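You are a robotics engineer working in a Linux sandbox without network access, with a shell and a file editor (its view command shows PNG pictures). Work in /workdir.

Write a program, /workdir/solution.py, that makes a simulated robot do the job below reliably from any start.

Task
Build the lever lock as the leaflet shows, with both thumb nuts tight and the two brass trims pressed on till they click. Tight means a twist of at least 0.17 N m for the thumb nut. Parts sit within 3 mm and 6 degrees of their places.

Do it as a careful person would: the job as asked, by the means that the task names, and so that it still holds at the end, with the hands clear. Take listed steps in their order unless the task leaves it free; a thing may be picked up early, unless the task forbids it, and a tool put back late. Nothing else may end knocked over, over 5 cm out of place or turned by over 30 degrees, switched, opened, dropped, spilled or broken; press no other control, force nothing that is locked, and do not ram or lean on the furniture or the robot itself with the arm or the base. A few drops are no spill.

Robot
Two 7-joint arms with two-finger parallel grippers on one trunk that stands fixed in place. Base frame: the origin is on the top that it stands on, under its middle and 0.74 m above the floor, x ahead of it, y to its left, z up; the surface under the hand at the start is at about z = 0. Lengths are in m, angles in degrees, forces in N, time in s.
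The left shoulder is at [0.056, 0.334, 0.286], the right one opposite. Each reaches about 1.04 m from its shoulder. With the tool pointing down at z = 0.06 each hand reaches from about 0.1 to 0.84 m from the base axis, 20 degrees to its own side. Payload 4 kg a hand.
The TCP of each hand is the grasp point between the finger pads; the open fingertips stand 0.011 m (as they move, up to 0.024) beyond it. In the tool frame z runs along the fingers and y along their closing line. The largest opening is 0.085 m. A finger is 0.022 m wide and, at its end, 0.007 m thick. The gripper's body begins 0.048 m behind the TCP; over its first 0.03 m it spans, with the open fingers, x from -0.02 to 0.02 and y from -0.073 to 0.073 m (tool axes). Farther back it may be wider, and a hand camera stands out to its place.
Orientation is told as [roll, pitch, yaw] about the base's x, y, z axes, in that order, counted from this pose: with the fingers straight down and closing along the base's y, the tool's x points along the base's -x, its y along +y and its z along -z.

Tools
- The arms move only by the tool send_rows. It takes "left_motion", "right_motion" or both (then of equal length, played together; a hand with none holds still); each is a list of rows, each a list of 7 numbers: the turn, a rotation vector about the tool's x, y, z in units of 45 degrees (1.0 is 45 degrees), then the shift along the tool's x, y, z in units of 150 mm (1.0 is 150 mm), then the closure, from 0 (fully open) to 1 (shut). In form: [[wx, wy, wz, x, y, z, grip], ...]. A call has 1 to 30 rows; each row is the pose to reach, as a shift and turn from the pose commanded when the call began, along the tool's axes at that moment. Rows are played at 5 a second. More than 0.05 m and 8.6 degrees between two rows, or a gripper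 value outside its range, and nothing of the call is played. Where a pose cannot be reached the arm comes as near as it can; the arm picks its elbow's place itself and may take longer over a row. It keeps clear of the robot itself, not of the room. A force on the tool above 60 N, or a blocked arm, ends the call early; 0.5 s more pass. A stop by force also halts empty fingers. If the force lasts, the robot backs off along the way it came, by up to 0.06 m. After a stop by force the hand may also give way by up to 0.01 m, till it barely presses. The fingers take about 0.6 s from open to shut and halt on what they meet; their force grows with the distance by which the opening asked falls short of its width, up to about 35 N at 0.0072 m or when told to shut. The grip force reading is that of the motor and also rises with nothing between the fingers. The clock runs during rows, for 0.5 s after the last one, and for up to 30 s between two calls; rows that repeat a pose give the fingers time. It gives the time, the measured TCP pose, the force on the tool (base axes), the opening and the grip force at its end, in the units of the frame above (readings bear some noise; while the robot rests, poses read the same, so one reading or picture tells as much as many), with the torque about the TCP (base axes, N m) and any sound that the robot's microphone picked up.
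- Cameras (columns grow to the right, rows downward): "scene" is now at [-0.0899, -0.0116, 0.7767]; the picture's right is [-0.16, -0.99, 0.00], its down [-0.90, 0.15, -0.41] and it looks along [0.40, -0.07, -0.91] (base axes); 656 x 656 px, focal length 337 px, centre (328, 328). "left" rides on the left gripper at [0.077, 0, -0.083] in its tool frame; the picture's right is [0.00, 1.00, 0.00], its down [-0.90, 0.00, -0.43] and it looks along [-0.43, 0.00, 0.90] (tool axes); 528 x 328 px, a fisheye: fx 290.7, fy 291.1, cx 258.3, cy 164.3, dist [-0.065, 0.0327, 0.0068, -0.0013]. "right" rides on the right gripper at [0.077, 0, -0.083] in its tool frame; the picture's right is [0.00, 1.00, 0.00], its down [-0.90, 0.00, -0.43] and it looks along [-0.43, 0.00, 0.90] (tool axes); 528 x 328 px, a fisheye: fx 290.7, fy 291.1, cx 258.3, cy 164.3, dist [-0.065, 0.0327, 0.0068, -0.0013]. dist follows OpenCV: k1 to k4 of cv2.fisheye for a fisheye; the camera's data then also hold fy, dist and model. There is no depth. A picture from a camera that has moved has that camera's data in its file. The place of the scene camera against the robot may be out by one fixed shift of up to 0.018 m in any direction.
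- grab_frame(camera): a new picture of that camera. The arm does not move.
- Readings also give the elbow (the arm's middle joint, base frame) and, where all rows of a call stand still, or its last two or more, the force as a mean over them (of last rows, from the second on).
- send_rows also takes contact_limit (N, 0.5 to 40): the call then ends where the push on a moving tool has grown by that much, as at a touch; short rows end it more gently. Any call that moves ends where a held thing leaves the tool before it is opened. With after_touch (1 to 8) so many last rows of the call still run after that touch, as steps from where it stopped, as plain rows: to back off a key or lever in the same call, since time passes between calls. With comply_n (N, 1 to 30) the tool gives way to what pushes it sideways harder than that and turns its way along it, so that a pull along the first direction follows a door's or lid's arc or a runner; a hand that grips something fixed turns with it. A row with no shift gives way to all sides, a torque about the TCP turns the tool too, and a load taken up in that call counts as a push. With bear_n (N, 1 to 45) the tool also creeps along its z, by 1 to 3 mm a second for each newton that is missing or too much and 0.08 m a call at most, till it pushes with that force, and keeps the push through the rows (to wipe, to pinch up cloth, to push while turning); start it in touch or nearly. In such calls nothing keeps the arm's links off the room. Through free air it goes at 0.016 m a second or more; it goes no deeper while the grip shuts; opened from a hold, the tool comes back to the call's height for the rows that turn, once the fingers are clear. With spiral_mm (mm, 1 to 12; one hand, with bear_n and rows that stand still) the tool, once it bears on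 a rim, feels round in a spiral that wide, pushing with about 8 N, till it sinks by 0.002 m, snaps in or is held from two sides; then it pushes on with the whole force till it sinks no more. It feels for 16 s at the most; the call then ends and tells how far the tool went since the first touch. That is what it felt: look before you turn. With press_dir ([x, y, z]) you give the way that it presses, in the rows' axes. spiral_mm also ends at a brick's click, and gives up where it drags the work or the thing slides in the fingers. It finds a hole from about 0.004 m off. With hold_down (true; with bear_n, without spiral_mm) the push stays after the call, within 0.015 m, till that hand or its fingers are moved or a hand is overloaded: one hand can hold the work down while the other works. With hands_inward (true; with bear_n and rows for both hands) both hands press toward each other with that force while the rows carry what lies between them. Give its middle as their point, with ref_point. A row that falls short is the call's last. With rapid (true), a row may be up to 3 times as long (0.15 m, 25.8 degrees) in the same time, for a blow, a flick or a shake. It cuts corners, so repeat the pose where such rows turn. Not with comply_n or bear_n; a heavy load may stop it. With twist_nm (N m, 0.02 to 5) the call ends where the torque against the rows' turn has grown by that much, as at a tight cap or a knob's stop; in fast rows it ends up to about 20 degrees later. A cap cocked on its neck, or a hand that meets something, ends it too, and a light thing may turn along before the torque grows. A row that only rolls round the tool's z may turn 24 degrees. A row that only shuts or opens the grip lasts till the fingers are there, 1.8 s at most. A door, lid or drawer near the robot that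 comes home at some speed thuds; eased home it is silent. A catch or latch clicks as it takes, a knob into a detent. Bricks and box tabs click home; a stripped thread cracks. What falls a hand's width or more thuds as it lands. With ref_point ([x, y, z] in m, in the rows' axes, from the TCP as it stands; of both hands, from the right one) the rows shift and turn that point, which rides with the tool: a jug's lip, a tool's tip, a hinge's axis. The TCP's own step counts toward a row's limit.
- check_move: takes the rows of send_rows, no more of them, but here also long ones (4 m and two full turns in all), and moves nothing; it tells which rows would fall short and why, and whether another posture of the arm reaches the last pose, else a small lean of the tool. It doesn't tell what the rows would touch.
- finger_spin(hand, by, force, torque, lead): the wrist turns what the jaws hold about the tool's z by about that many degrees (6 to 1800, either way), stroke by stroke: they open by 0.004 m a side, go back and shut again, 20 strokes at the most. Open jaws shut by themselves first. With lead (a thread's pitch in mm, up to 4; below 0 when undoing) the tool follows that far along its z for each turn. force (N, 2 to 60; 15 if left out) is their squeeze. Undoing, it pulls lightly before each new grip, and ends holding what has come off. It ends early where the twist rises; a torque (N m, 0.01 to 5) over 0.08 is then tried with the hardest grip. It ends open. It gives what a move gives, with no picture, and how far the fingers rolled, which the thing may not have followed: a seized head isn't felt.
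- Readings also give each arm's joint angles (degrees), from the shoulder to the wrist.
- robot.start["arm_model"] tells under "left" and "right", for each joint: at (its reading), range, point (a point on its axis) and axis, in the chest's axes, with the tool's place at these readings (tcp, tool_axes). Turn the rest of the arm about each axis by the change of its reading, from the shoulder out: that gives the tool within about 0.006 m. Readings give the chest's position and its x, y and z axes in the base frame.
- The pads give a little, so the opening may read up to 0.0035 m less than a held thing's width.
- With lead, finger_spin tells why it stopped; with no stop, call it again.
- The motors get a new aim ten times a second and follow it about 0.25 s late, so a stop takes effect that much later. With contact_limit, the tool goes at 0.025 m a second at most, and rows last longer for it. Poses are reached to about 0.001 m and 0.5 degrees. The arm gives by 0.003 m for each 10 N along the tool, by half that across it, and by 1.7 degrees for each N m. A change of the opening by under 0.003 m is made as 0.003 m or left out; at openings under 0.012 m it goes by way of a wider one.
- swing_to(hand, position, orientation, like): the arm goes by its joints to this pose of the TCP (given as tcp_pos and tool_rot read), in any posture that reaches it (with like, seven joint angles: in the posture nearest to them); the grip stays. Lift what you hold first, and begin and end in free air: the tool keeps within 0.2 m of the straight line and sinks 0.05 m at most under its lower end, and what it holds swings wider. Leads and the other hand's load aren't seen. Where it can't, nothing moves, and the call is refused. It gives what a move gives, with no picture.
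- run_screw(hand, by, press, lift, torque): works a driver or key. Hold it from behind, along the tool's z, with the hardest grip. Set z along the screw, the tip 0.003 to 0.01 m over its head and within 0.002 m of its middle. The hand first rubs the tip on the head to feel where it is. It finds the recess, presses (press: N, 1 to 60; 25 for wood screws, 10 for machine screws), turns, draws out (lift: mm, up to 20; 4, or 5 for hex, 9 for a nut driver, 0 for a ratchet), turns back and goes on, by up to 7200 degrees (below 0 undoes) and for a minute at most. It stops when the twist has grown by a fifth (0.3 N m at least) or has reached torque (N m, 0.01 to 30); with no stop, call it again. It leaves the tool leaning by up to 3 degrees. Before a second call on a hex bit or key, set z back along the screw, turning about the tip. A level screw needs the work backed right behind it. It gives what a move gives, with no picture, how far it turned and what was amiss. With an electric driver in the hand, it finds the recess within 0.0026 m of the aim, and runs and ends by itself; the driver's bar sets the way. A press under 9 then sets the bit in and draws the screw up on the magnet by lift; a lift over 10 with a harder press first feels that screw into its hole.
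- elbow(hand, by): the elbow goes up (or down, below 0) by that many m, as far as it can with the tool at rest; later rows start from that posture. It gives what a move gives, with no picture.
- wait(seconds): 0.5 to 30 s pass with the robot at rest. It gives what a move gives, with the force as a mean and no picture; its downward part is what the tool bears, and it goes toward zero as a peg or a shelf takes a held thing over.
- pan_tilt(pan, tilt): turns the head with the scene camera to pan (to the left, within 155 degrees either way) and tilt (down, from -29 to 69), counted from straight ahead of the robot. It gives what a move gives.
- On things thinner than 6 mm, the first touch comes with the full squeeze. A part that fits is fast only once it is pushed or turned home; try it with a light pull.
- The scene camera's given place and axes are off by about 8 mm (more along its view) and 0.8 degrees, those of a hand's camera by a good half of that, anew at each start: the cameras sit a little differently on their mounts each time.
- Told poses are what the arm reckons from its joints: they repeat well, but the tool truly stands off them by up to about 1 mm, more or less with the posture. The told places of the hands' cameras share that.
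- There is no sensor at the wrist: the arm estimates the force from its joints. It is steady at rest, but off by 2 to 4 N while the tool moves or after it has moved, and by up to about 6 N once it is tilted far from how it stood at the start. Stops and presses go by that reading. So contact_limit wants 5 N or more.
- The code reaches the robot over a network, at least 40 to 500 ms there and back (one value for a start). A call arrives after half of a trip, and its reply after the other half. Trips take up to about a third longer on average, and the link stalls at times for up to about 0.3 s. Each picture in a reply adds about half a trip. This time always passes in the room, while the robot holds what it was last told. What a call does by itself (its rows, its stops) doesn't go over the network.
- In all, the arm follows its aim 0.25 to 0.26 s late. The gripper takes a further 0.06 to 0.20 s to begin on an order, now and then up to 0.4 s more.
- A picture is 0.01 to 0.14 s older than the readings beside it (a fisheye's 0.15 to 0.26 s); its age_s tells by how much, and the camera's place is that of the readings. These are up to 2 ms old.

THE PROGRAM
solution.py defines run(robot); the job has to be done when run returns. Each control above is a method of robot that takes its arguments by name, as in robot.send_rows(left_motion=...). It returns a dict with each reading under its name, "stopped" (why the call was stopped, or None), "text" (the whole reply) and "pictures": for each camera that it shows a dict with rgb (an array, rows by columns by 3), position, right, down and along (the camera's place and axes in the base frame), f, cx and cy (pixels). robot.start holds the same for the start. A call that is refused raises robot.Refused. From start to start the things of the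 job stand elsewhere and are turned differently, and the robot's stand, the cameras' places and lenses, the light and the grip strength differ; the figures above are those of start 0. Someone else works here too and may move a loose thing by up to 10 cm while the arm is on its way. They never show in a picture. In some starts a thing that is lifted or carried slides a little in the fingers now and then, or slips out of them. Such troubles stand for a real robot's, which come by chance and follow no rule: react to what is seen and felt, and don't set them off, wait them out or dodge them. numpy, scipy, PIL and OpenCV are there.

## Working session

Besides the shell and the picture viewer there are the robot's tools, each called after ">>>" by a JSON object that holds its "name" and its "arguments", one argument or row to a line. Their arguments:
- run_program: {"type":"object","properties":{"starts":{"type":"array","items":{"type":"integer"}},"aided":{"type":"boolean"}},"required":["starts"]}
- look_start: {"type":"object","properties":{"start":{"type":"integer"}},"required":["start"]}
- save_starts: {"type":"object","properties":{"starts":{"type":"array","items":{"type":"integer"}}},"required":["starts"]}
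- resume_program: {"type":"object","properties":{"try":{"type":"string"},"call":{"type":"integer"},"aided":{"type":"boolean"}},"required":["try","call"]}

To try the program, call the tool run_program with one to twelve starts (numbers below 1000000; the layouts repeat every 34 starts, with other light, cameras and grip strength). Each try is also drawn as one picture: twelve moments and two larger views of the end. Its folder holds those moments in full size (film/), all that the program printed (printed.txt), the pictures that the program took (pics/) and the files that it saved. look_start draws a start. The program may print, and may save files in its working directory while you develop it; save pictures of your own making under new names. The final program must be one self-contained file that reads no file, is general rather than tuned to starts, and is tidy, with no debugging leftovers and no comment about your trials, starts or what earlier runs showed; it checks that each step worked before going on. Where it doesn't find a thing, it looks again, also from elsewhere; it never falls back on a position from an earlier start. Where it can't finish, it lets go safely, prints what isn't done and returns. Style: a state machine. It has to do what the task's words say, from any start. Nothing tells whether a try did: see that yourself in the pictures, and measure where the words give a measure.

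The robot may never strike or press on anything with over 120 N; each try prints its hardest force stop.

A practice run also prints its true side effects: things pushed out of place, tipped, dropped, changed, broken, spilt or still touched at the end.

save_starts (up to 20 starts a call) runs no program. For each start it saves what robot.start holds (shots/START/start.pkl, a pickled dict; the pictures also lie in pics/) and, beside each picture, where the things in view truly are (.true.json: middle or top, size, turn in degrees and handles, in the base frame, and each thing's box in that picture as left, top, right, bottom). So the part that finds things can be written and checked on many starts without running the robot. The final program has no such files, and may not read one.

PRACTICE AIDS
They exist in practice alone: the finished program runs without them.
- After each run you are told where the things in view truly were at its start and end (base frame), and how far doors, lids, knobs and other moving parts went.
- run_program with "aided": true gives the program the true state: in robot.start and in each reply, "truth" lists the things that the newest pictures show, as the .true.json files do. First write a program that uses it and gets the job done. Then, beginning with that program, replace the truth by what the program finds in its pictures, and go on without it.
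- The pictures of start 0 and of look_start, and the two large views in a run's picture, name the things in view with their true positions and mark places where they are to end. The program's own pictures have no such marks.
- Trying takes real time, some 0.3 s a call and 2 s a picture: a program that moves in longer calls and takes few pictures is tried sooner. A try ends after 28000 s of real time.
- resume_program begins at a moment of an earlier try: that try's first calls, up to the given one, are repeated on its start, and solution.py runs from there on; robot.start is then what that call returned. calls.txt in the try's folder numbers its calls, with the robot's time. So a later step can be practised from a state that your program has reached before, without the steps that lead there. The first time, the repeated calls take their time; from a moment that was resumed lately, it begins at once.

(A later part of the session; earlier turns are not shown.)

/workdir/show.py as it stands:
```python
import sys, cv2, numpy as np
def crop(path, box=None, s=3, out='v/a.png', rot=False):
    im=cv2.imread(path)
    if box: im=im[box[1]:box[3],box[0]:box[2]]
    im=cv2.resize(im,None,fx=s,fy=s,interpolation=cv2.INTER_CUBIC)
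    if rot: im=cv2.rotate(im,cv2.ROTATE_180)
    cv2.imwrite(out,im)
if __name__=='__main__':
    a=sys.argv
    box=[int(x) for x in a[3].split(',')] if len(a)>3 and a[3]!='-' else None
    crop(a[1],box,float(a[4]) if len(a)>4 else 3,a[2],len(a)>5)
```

View /workdir/v/m0.png

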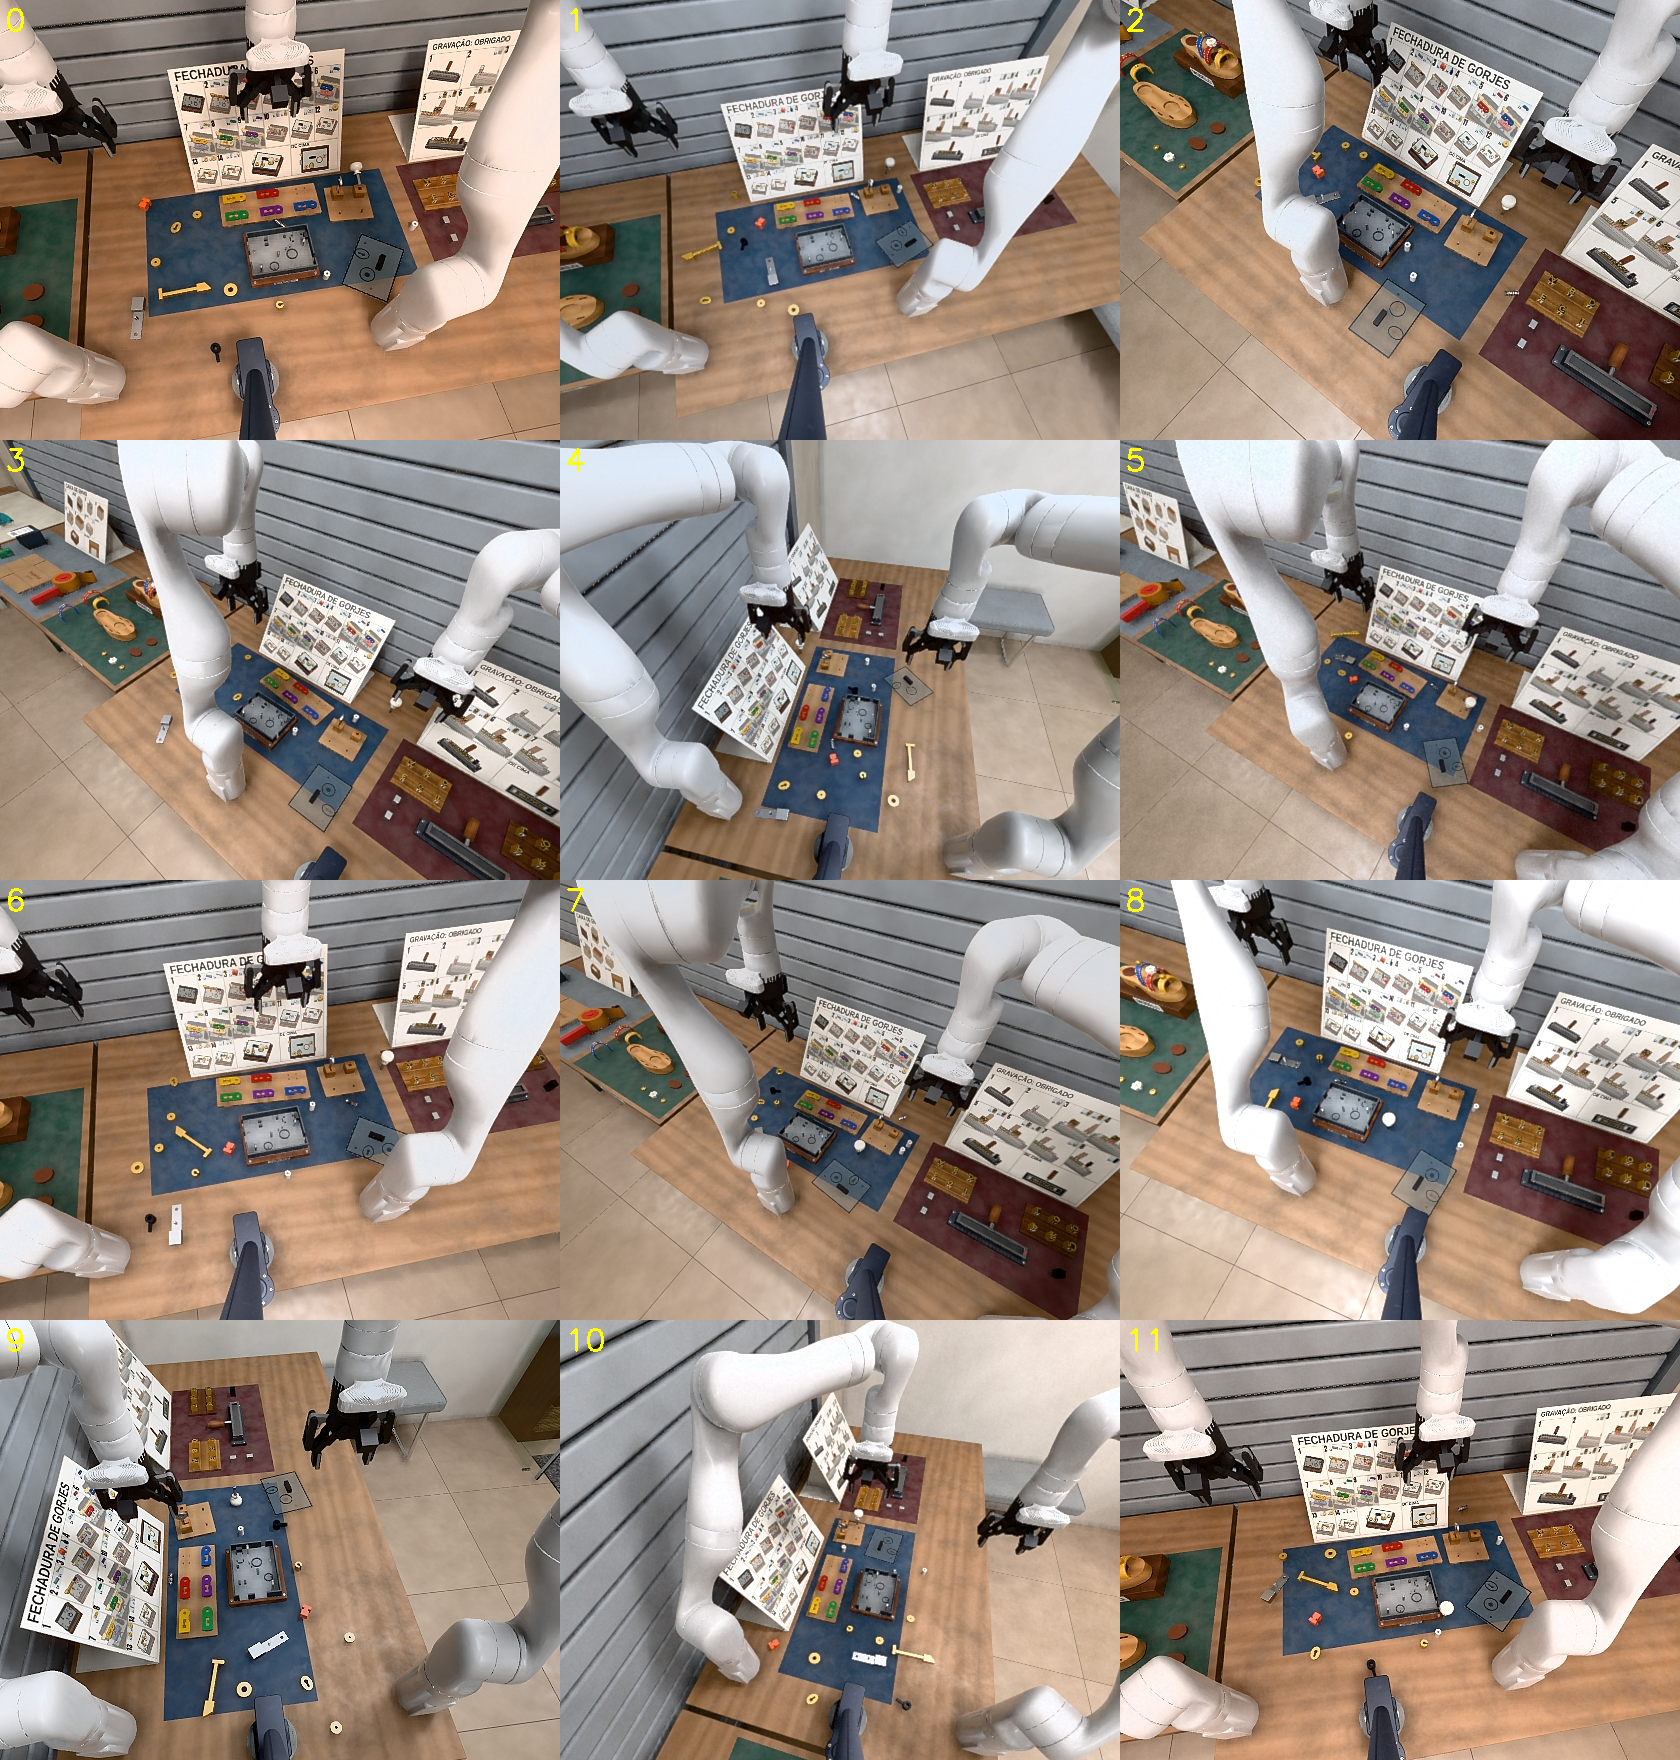

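View /workdir/v/m1.png

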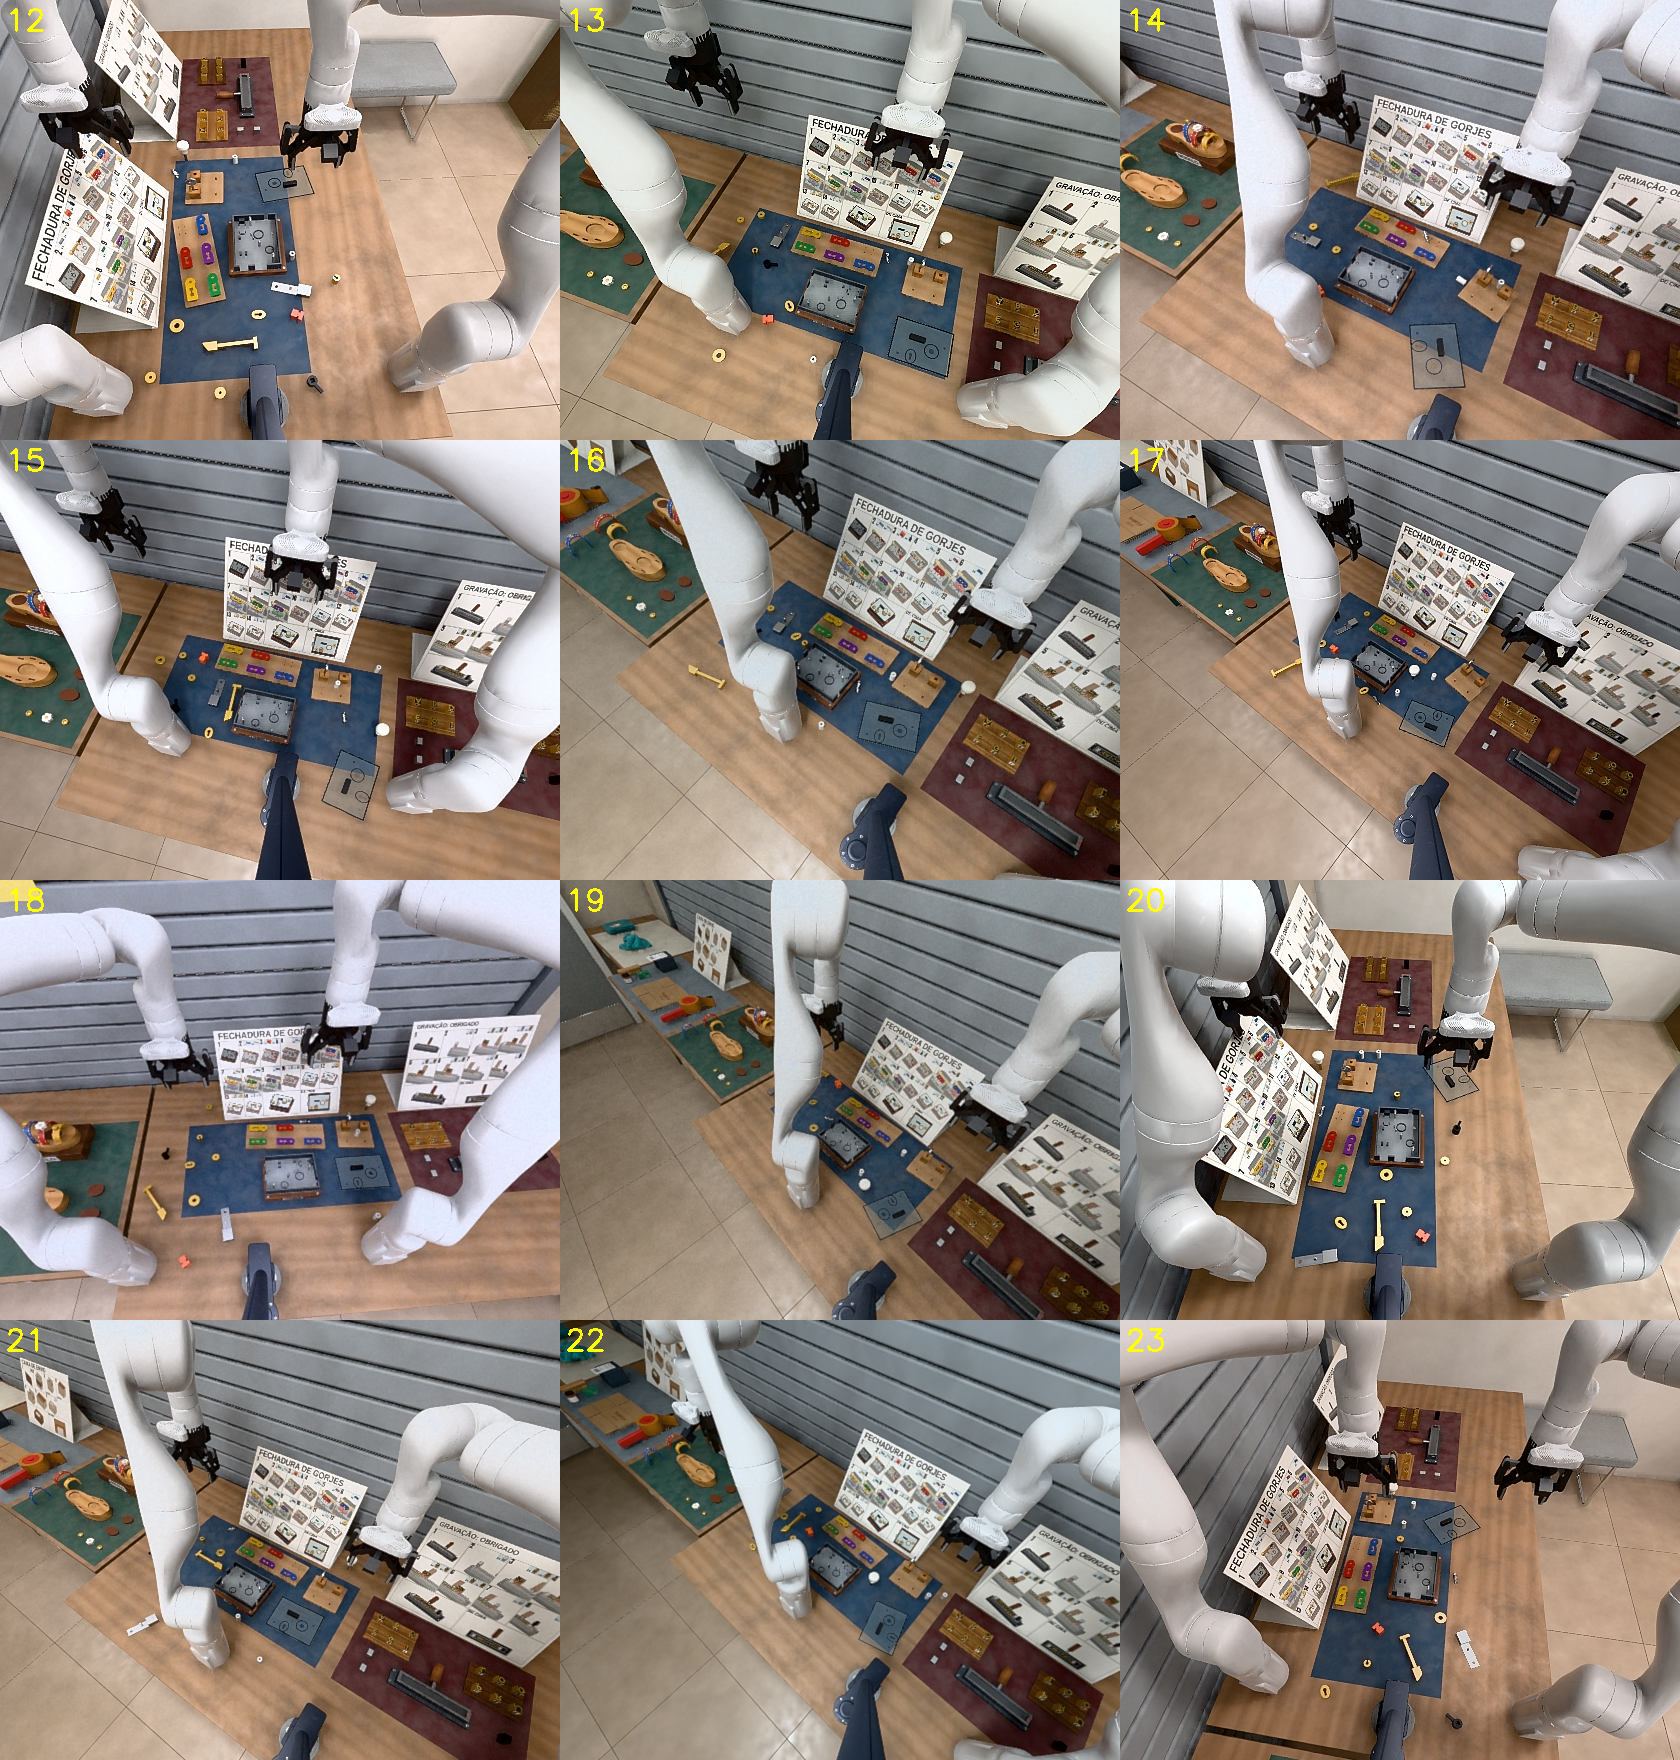

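```bash
cd /workdir; mkdir -p dev; cat > dev/base0.py <<'EOF'
import time, pickle, os
import numpy as np, cv2
from scipy.spatial.transform import Rotation as Rot
np.set_printoptions(precision=4, suppress=True, linewidth=200)
R0=np.diag([-1.,1,-1])
def rpy(r,p,y): return Rot.from_euler('xyz',[r,p,y],degrees=True).as_matrix()@R0
def to_rpy(R): return Rot.from_matrix(R@R0.T).as_euler('xyz',degrees=True)
class Bot:
    def __init__(s,robot):
        s.r=robot; s.last=robot.start; s.grip={'left':0.,'right':0.}; s.shots=[]
    def pose(s,h):
        return np.array(s.last[h+'_tcp_pos'],float), rpy(*s.last[h+'_tool_rot'])
    def call(s,name,**k):
        t=time.time()
        r=getattr(s.r,name)(**k)
        if 'left_tcp_pos' in r: s.last=r
        s.dt=time.time()-t
        return r
    def move(s,h,p=None,R=None,g=None,step=0.04,hold=0,**k):
        p0,Ra=s.pose(h)
        p=p0 if p is None else np.array(p,float); R=Ra if R is None else R
        if g is not None: s.grip[h]=g
        d=Ra.T@(p-p0); w=Rot.from_matrix(Ra.T@R).as_rotvec(degrees=True)
        n=max(1,int(np.ceil(max(np.linalg.norm(d)/step,np.linalg.norm(w)/8))))
        if n+hold>30:
            s.move(h,p0+Ra@d/2,Ra@Rot.from_rotvec(w/2,degrees=True).as_matrix(),step=step,**k)
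            return s.move(h,p,R,step=step,hold=hold,**k)
        rows=[[*(w*min(i,n)/n/45),*(d*min(i,n)/n/0.15),s.grip[h]] for i in range(1,n+hold+1)]
        r=s.call('send_rows',**{h+'_motion':[[float(x) for x in q] for q in rows]},**k)
        if r['stopped']: print('STOPPED',r['stopped'])
        return r
    def snap(s,h,name):
        r=s.call('grab_frame',camera=h)
        pic=dict(r['pictures'][h])
        if h!='scene':
            pic['tcp'],pic['R']=s.pose(h); pic['width']=s.last[h+'_width']
        pic['truth']=r.get('truth'); pic['hand']=h
        pickle.dump(pic,open(name+'.pkl','wb'))
        cv2.imwrite(name+'.png',pic['rgb'][:,:,::-1])
        return pic
EOF
cat > dev/cam.py <<'EOF'
import numpy as np, cv2, pickle
def Rc(p): return np.array([p['right'],p['down'],p['along']],float)
def project(p,X):
    q=(np.asarray(X,float)-p['position'])@Rc(p).T
    if 'dist' in p:
        r=np.hypot(q[...,0],q[...,1])+1e-12; th=np.arctan2(r,q[...,2]); k=p['dist']; t2=th*th
        td=th*(1+t2*(k[0]+t2*(k[1]+t2*(k[2]+t2*k[3]))))
        return np.stack([p['f']*td*q[...,0]/r+p['cx'],p['fy']*td*q[...,1]/r+p['cy']],-1)
    return np.stack([p['f']*q[...,0]/q[...,2]+p['cx'],p['f']*q[...,1]/q[...,2]+p['cy']],-1)
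def ray(p,uv):
    uv=np.asarray(uv,float)
    x=(uv[...,0]-p['cx'])/p['f']; y=(uv[...,1]-p['cy'])/p.get('fy',p['f'])
    if 'dist' in p:
        td=np.hypot(x,y)+1e-12; th=td.copy(); k=p['dist']
        for _ in range(10):
            t2=th*th; th=td/(1+t2*(k[0]+t2*(k[1]+t2*(k[2]+t2*k[3]))))
        d=np.stack([np.sin(th)*x/td,np.sin(th)*y/td,np.cos(th)],-1)
    else:
        d=np.stack([x,y,np.ones_like(x)],-1); d/=np.linalg.norm(d,axis=-1,keepdims=True)
    return d@Rc(p)
def onplane(p,uv,z=0):
    d=ray(p,uv); t=(z-p['position'][2])/d[...,2]
    return p['position']+d*t[...,None]
EOF
python3 - <<'EOF'
import sys; sys.path.insert(0,'dev')
from cam import *
p=pickle.load(open('shots/0/start.pkl','rb'))['pictures']['scene']
a=onplane(p,[[255.4,252.3],[400,230.9]]); print(a, np.linalg.norm(a[0]-a[1]))
for z in [.18,.2,.22,.24]:
    b=onplane(p,[[228,130],[404.9,108.9]],z); print(z,b.round(3),np.linalg.norm(b[0]-b[1]))
print(onplane(p,np.array([[478,705],[690,680],[730,835],[500,870]])/3.5+[170,90],0.04))
EOF
```

```text
[[ 0.51353843  0.09435127  0.        ]
 [ 0.5204148  -0.3239253   0.        ]] 0.4183330945582823
0.18 [[ 0.776  0.11   0.18 ]
 [ 0.783 -0.369  0.18 ]] 0.47936292941131825
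0.2 [[ 0.747  0.106  0.2  ]
 [ 0.753 -0.357  0.2  ]] 0.4632957958630924
0.22 [[ 0.718  0.102  0.22 ]
 [ 0.724 -0.345  0.22 ]] 0.4472286623148666
0.24 [[ 0.689  0.098  0.24 ]
 [ 0.695 -0.333  0.24 ]] 0.43116152876664066
[[ 0.34176146 -0.02867302  0.04      ]
 [ 0.33725554 -0.18317222  0.04      ]
 [ 0.21247912 -0.18425563  0.04      ]
 [ 0.21265765 -0.02561666  0.04      ]]
```

```bash
cd /workdir; cat dev/base0.py > solution.py; cat >> solution.py <<'EOF'
def run(robot):
    b=Bot(robot)
    print(os.getcwd(), os.path.exists('/workdir/dev'), [a for a in dir(robot) if a[0]!='_'])
    print(robot.start.get('truth') and len(robot.start['truth']))
    r=b.move('right',[0.40,-0.107,0.32])
    print(r['text']); print(r.keys(), list(r['pictures']), b.dt)
    R=rpy(0,-50,0); n=np.array([-.866,0,.5]); up=np.array([.5,0,.866])
    b.move('right',[0.45,-0.107,0.32],R)
    k=0
    for j,v in enumerate([0.225,0.15,0.06]):
        ys=[0.025,-0.115,-0.255] if j%2==0 else [-0.255,-0.115,0.025]
        if j==2: ys=[0.025,-0.115,-0.235]
        for y in ys:
            c=np.array([0.517,y,0])+up*v+n*0.135
            p=c-R@np.array([0.077,0,-0.083])
            b.move('right',p,R,hold=2); t=b.dt
            b.snap('right',f'leaf{k}'); k+=1
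            print(k,b.pose('right')[0]-p,t,b.dt,b.last['time_s'])
    b.move('right',[0.40,-0.107,0.25])
    b.move('right',[0.33,-0.107,0.15],rpy(0,0,0))
    b.move('right',[0.30,-0.107,0.07],rpy(0,15,0),hold=2)
    b.snap('right','case0')
EOF
```

```text
(no output)
```

>>> {"name": "run_program", "arguments": {
  "starts": [0],
  "aided": true
}}

```text
start 0: the program ran to its end; ended at 28 s after 24 calls; force stops 0; side effects: none; picture: runs/004_start0/film.png
truly, at the start (base frame, m): latch bolt middle [0.24, 0.137, 0.009], turned 92.0 degrees; latch spring middle [0.387, -0.128, 0.007], turned -140.0 degrees; latch follower middle [0.075, 0.079, 0.011], turned 70.0 degrees; snib slide middle [0.507, 0.227, 0.01], turned -31.0 degrees; dead bolt middle [0.188, 0.255, 0.012], turned 172.0 degrees; red lever plate middle [0.481, -0.111, 0.018], turned -90.0 degrees; blue lever plate middle [0.425, -0.205, 0.018], turned -90.0 degrees; yellow lever plate middle [0.481, -0.017, 0.018], turned -90.0 degrees; green lever plate middle [0.425, -0.017, 0.018], turned -90.0 degrees; purple lever plate middle [0.425, -0.111, 0.018], turned -90.0 degrees; key barrel middle [0.16, -0.083, 0.011], turned 5.0 degrees; spacer sleeve middle [0.316, -0.475, 0.013], turned 48.0 degrees; spacer sleeve middle [0.217, -0.212, 0.013], turned 175.0 degrees; clear lock plate middle [0.224, -0.339, 0.009], turned 146.0 degrees; spindle knob middle [0.507, -0.376, 0.012], turned 145.0 degrees; lever key middle [0.452, -0.298, 0.044], turned -94.0 degrees
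truly, at the end (base frame, m): latch bolt middle [0.24, 0.137, 0.009], turned 92.0 degrees; latch spring middle [0.387, -0.128, 0.007], turned -140.0 degrees; latch follower middle [0.075, 0.079, 0.011], turned 70.0 degrees; snib slide middle [0.507, 0.227, 0.01], turned -31.0 degrees; dead bolt middle [0.188, 0.255, 0.012], turned 172.0 degrees; red lever plate middle [0.481, -0.111, 0.018], turned -90.0 degrees; blue lever plate middle [0.425, -0.205, 0.018], turned -90.0 degrees; yellow lever plate middle [0.481, -0.017, 0.018], turned -90.0 degrees; green lever plate middle [0.425, -0.017, 0.018], turned -90.0 degrees; purple lever plate middle [0.425, -0.111, 0.018], turned -90.0 degrees; key barrel middle [0.16, -0.083, 0.011], turned 5.0 degrees; spacer sleeve middle [0.316, -0.475, 0.013], turned 48.0 degrees; spacer sleeve middle [0.217, -0.212, 0.013], turned 175.0 degrees; clear lock plate middle [0.224, -0.339, 0.009], turned 146.0 degrees; spindle knob middle [0.507, -0.376, 0.012], turned 145.0 degrees; lever key middle [0.452, -0.298, 0.044], turned -94.0 degrees
/workdir/runs/004_start0 True ['Refused', 'start']
16
time_s: 1.0
left_tcp_pos: [0.3962, 0.2334, 0.328]
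left_tool_rot: [-0.1, 0.0, 0.0]
left_ft_force: [-0.1, 0.0, -0.1]
left_wrist_torque: [0.01, 0.01, 0.01]
left_width: 0.0852
left_gripper_force: 0.1
left_joint angles: [-42.9, 32.7, -94.6, 94.9, 32.5, 88.3, 126.5]
left_elbow: [0.214, 0.4899, 0.6432]
right_tcp_pos: [0.4, -0.1069, 0.3195]
right_tool_rot: [0.0, -0.2, -0.1]
right_ft_force: [0.4, -1.6, 0.6]
right_wrist_torque: [0.41, 0.22, 0.04]
right_width: 0.0852
right_gripper_force: 0.0
right_joint angles: [8.2, 16.5, -33.5, 87.7, 9.4, 78.5, 137.4]
right_elbow: [0.1759, -0.3199, 0.6899]
right joints allow a turn about the tool's z of: [330.0, -40.0]
chest position: [0.0, -0.0001, 0.2858]
chest axes: [[1.0, 0.0, 0.0], [0.0, 1.0, 0.0], [0.0, 0.0, 1.0]]
head pan, tilt: [-9.4, 66.0]
dict_keys(['stopped', 'text', 'time_s', 'left_tcp_pos', 'left_tool_rot', 'left_ft_force', 'left_wrist_torque', 'left_width', 'left_gripper_force', 'left_joint angles', 'left_elbow', 'right_tcp_pos', 'right_tool_rot', 'right_ft_force', 'right_wrist_torque', 'right_width', 'right_gripper_force', 'right_joint angles', 'right_elbow', "right joints allow a turn about the tool's z of", 'chest position', 'chest axes', 'head pan, tilt', 'truth', 'pictures']) [] 0.7323055267333984
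1 [ 0.001  -0.0007  0.0011] 1.4620094299316406 1.4184932708740234 5.4
2 [-0.0003  0.0007 -0.0004] 1.1028740406036377 1.0515704154968262 7.5
3 [ 0.0002 -0.0006 -0.0003] 0.9981539249420166 0.965778112411499 9.5
4 [ 0.     -0.0001 -0.0004] 0.9074394702911377 1.0500266551971436 11.2
5 [-0.0002  0.0006 -0.0001] 1.0116431713104248 1.1478073596954346 13.2
6 [-0.001  -0.0001  0.0007] 1.1283073425292969 1.1162004470825195 15.2
7 [ 0.0012 -0.0002 -0.0003] 0.9921014308929443 1.1100716590881348 17.0
8 [-0.0007  0.0004  0.0002] 1.108900785446167 1.0915026664733887 18.9
9 [ 0.0004 -0.0003  0.    ] 1.1051483154296875 1.1486506462097168 20.9
```

```bash
cd /workdir; ls runs/004_start0 runs/004_start0/pics; python3 - <<'EOF'
import sys; sys.path.insert(0,'dev')
from cam import *
up=np.array([.5,0,.866])
out=[]
for k in range(9):
    p=pickle.load(open(f'runs/004_start0/leaf{k}.pkl','rb'))
    n=np.array([-.866,0,.5]); c=p['position']-n*0.135
    u,v=np.meshgrid(np.arange(-0.105,0.105,0.00015),np.arange(0.06,-0.05,-0.00015))
    X=c+u[...,None]*np.array([0,-1,0])+v[...,None]*up
    m=project(p,X).astype(np.float32)
    cv2.imwrite(f'v/l{k}.png',cv2.remap(p['rgb'][:,:,::-1],m[...,0],m[...,1],cv2.INTER_CUBIC))
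EOF
```

```text
runs/004_start0:
calls.txt
case0.pkl
case0.png
film
film.png
leaf0.pkl
leaf0.png
leaf1.pkl
leaf1.png
leaf2.pkl
leaf2.png
leaf3.pkl
leaf3.png
leaf4.pkl
leaf4.png
leaf5.pkl
leaf5.png
leaf6.pkl
leaf6.png
leaf7.pkl
leaf7.png
leaf8.pkl
leaf8.png
pics
printed.txt
solution.py

runs/004_start0/pics:
000_left.json
000_left.png
000_right.json
000_right.png
000_scene.json
000_scene.png
005_right.json
005_right.png
007_right.json
007_right.png
009_right.json
009_right.png
012_right.json
012_right.png
014_right.json
014_right.png
016_right.json
016_right.png
019_right.json
019_right.png
021_right.json
021_right.png
023_right.json
023_right.png
028_right.json
028_right.png
```

View /workdir/v/l0.png

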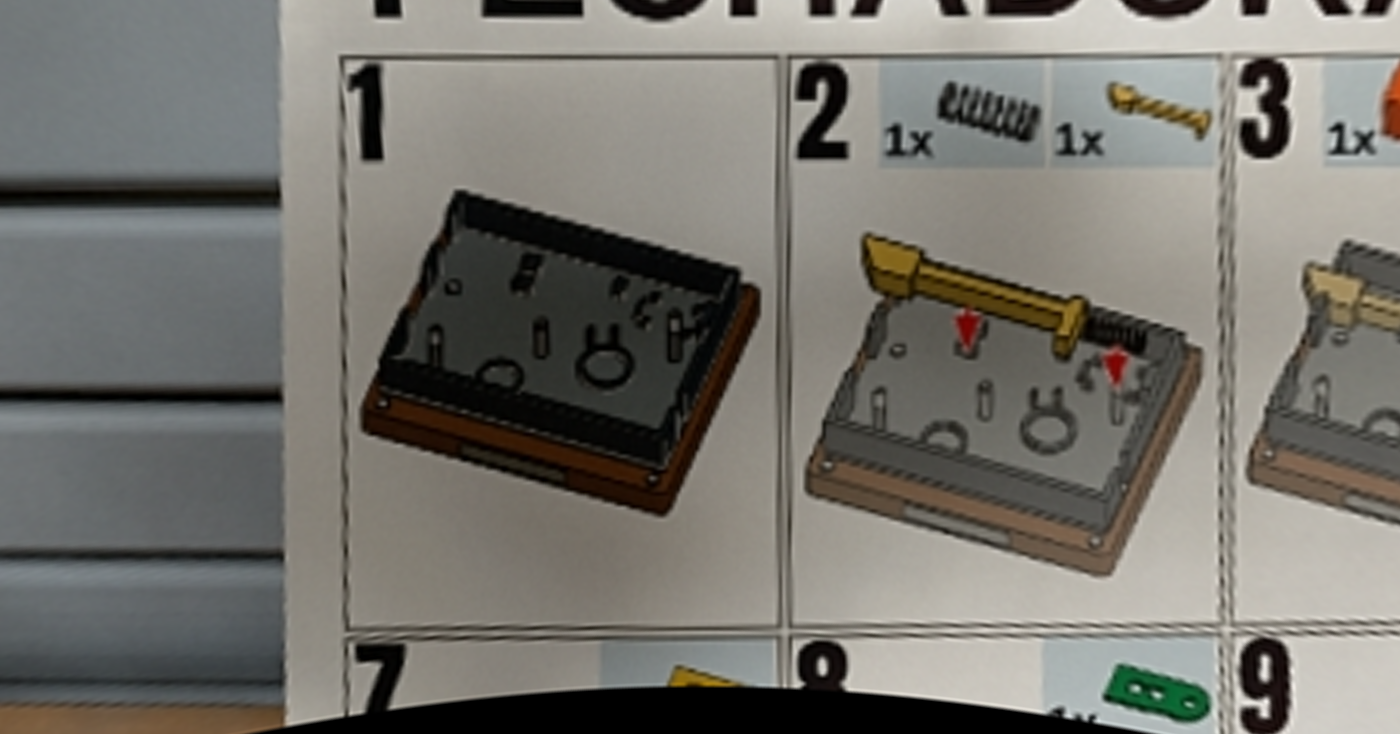

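View /workdir/v/l1.png

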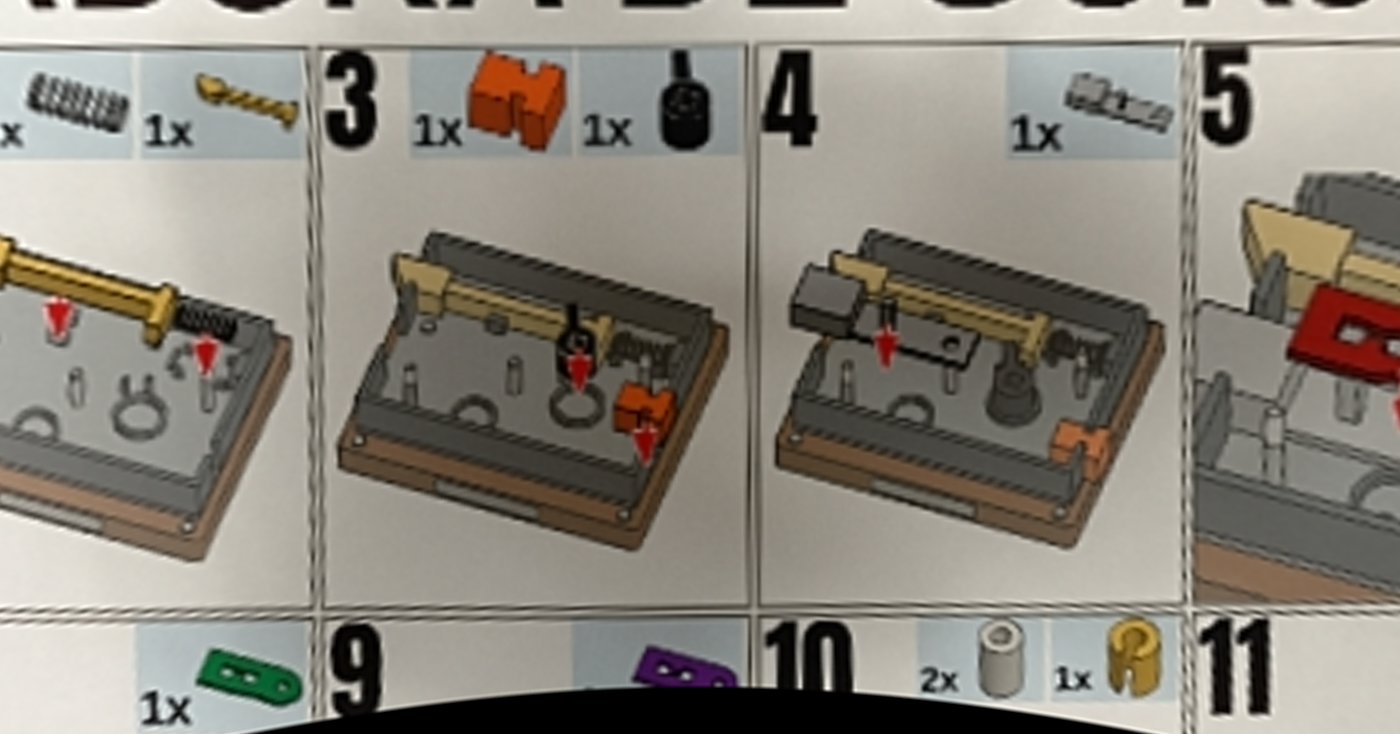

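View /workdir/v/l2.png

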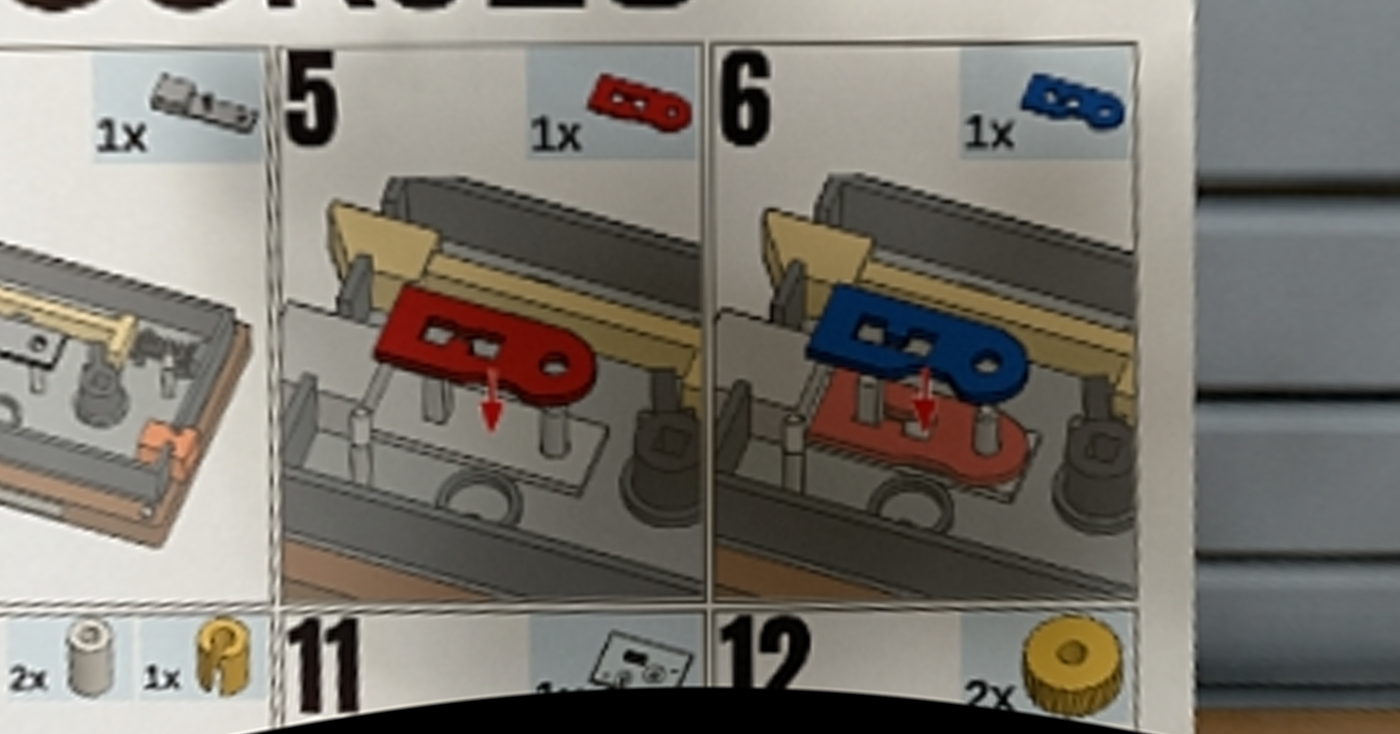

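```bash
cd /workdir; python3 - <<'EOF'
import sys; sys.path.insert(0,'dev')
from cam import *
up=np.array([.5,0,.866])
out=[]
for k in range(3,9):
    p=pickle.load(open(f'runs/004_start0/leaf{k}.pkl','rb'))
    n=np.array([-.866,0,.5]); c=p['position']-n*0.135
    u,v=np.meshgrid(np.arange(-0.09,0.09,0.00018),np.arange(0.045,-0.05,-0.00018))
    X=c+u[...,None]*np.array([0,-1,0])+v[...,None]*up
    m=project(p,X).astype(np.float32)
    out.append(cv2.remap(p['rgb'][:,:,::-1],m[...,0],m[...,1],cv2.INTER_CUBIC))
cv2.imwrite('v/a.png',np.vstack(out[2::-1])); cv2.imwrite('v/b.png',np.vstack(out[3:]))
EOF
```

```text
(no output)
```

View /workdir/v/a.png

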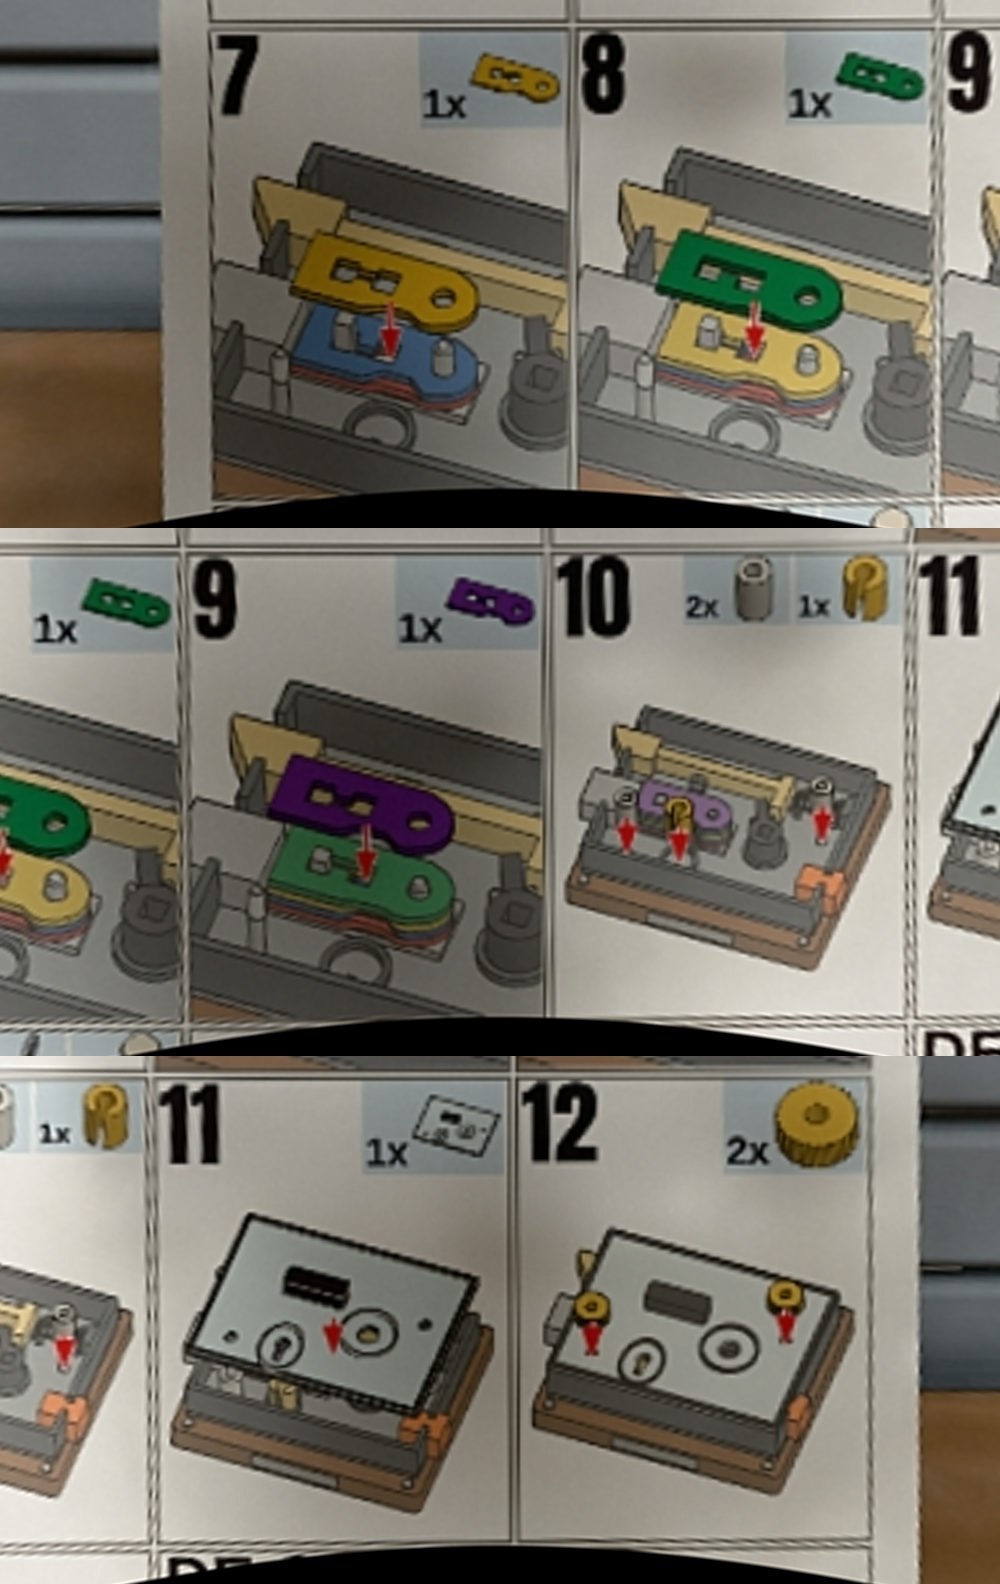

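View /workdir/v/b.png

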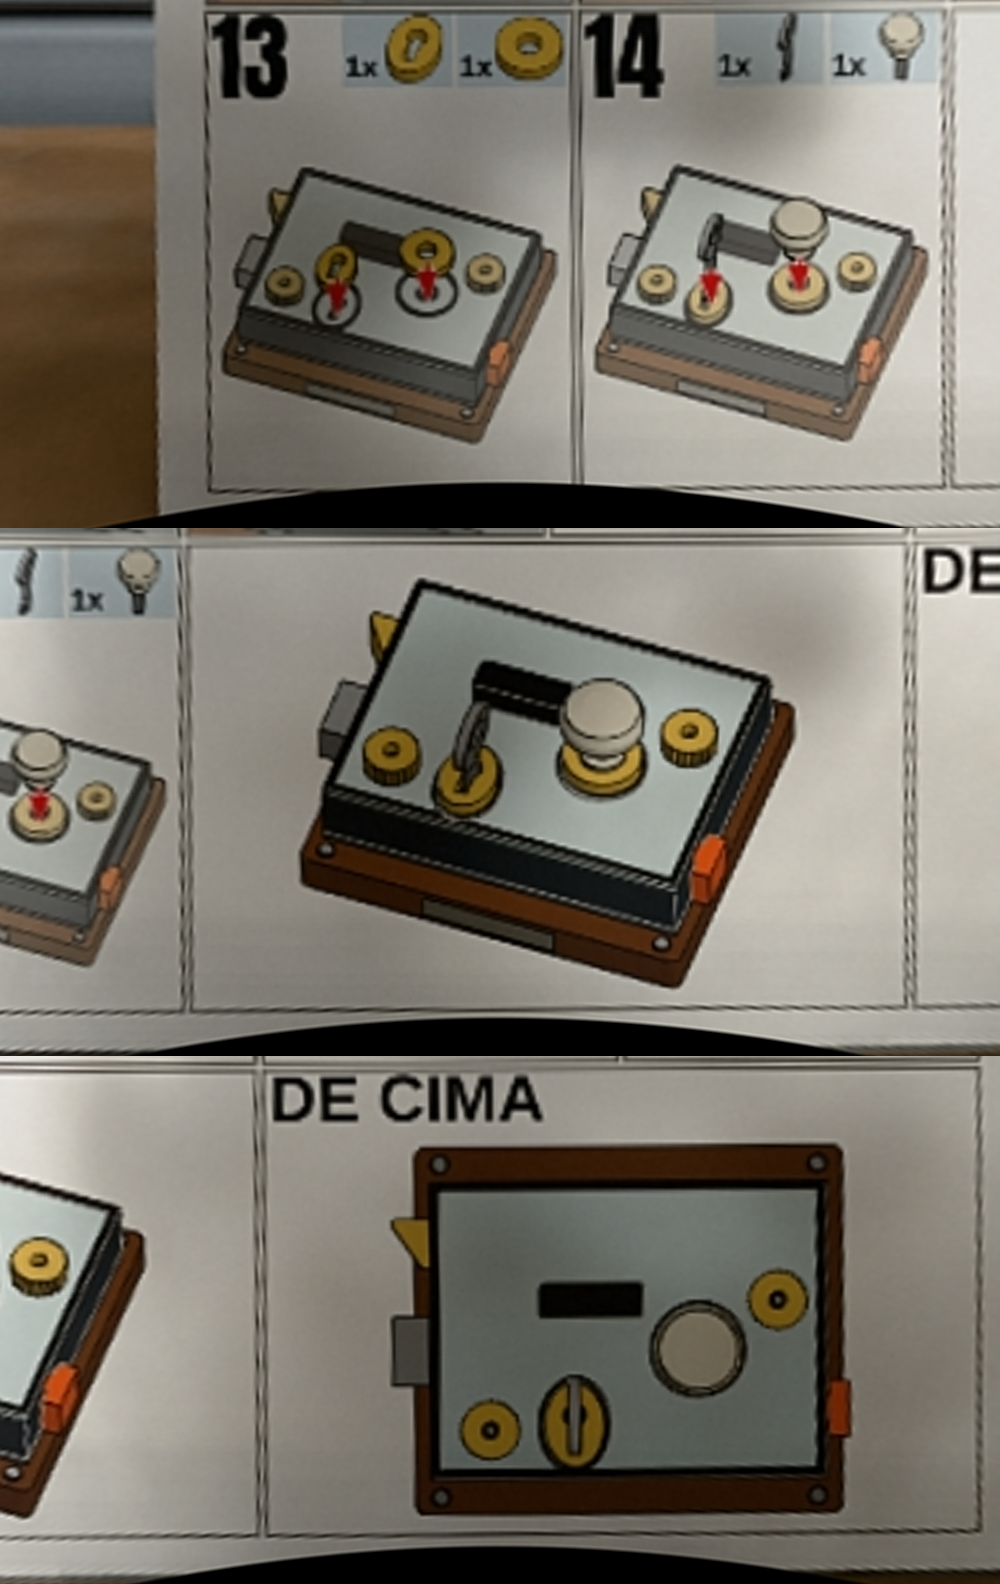

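```bash
cd /workdir
python3 show.py runs/004_start0/case0.png v/a.png - 2.8 r
```

```text
(no output)
```

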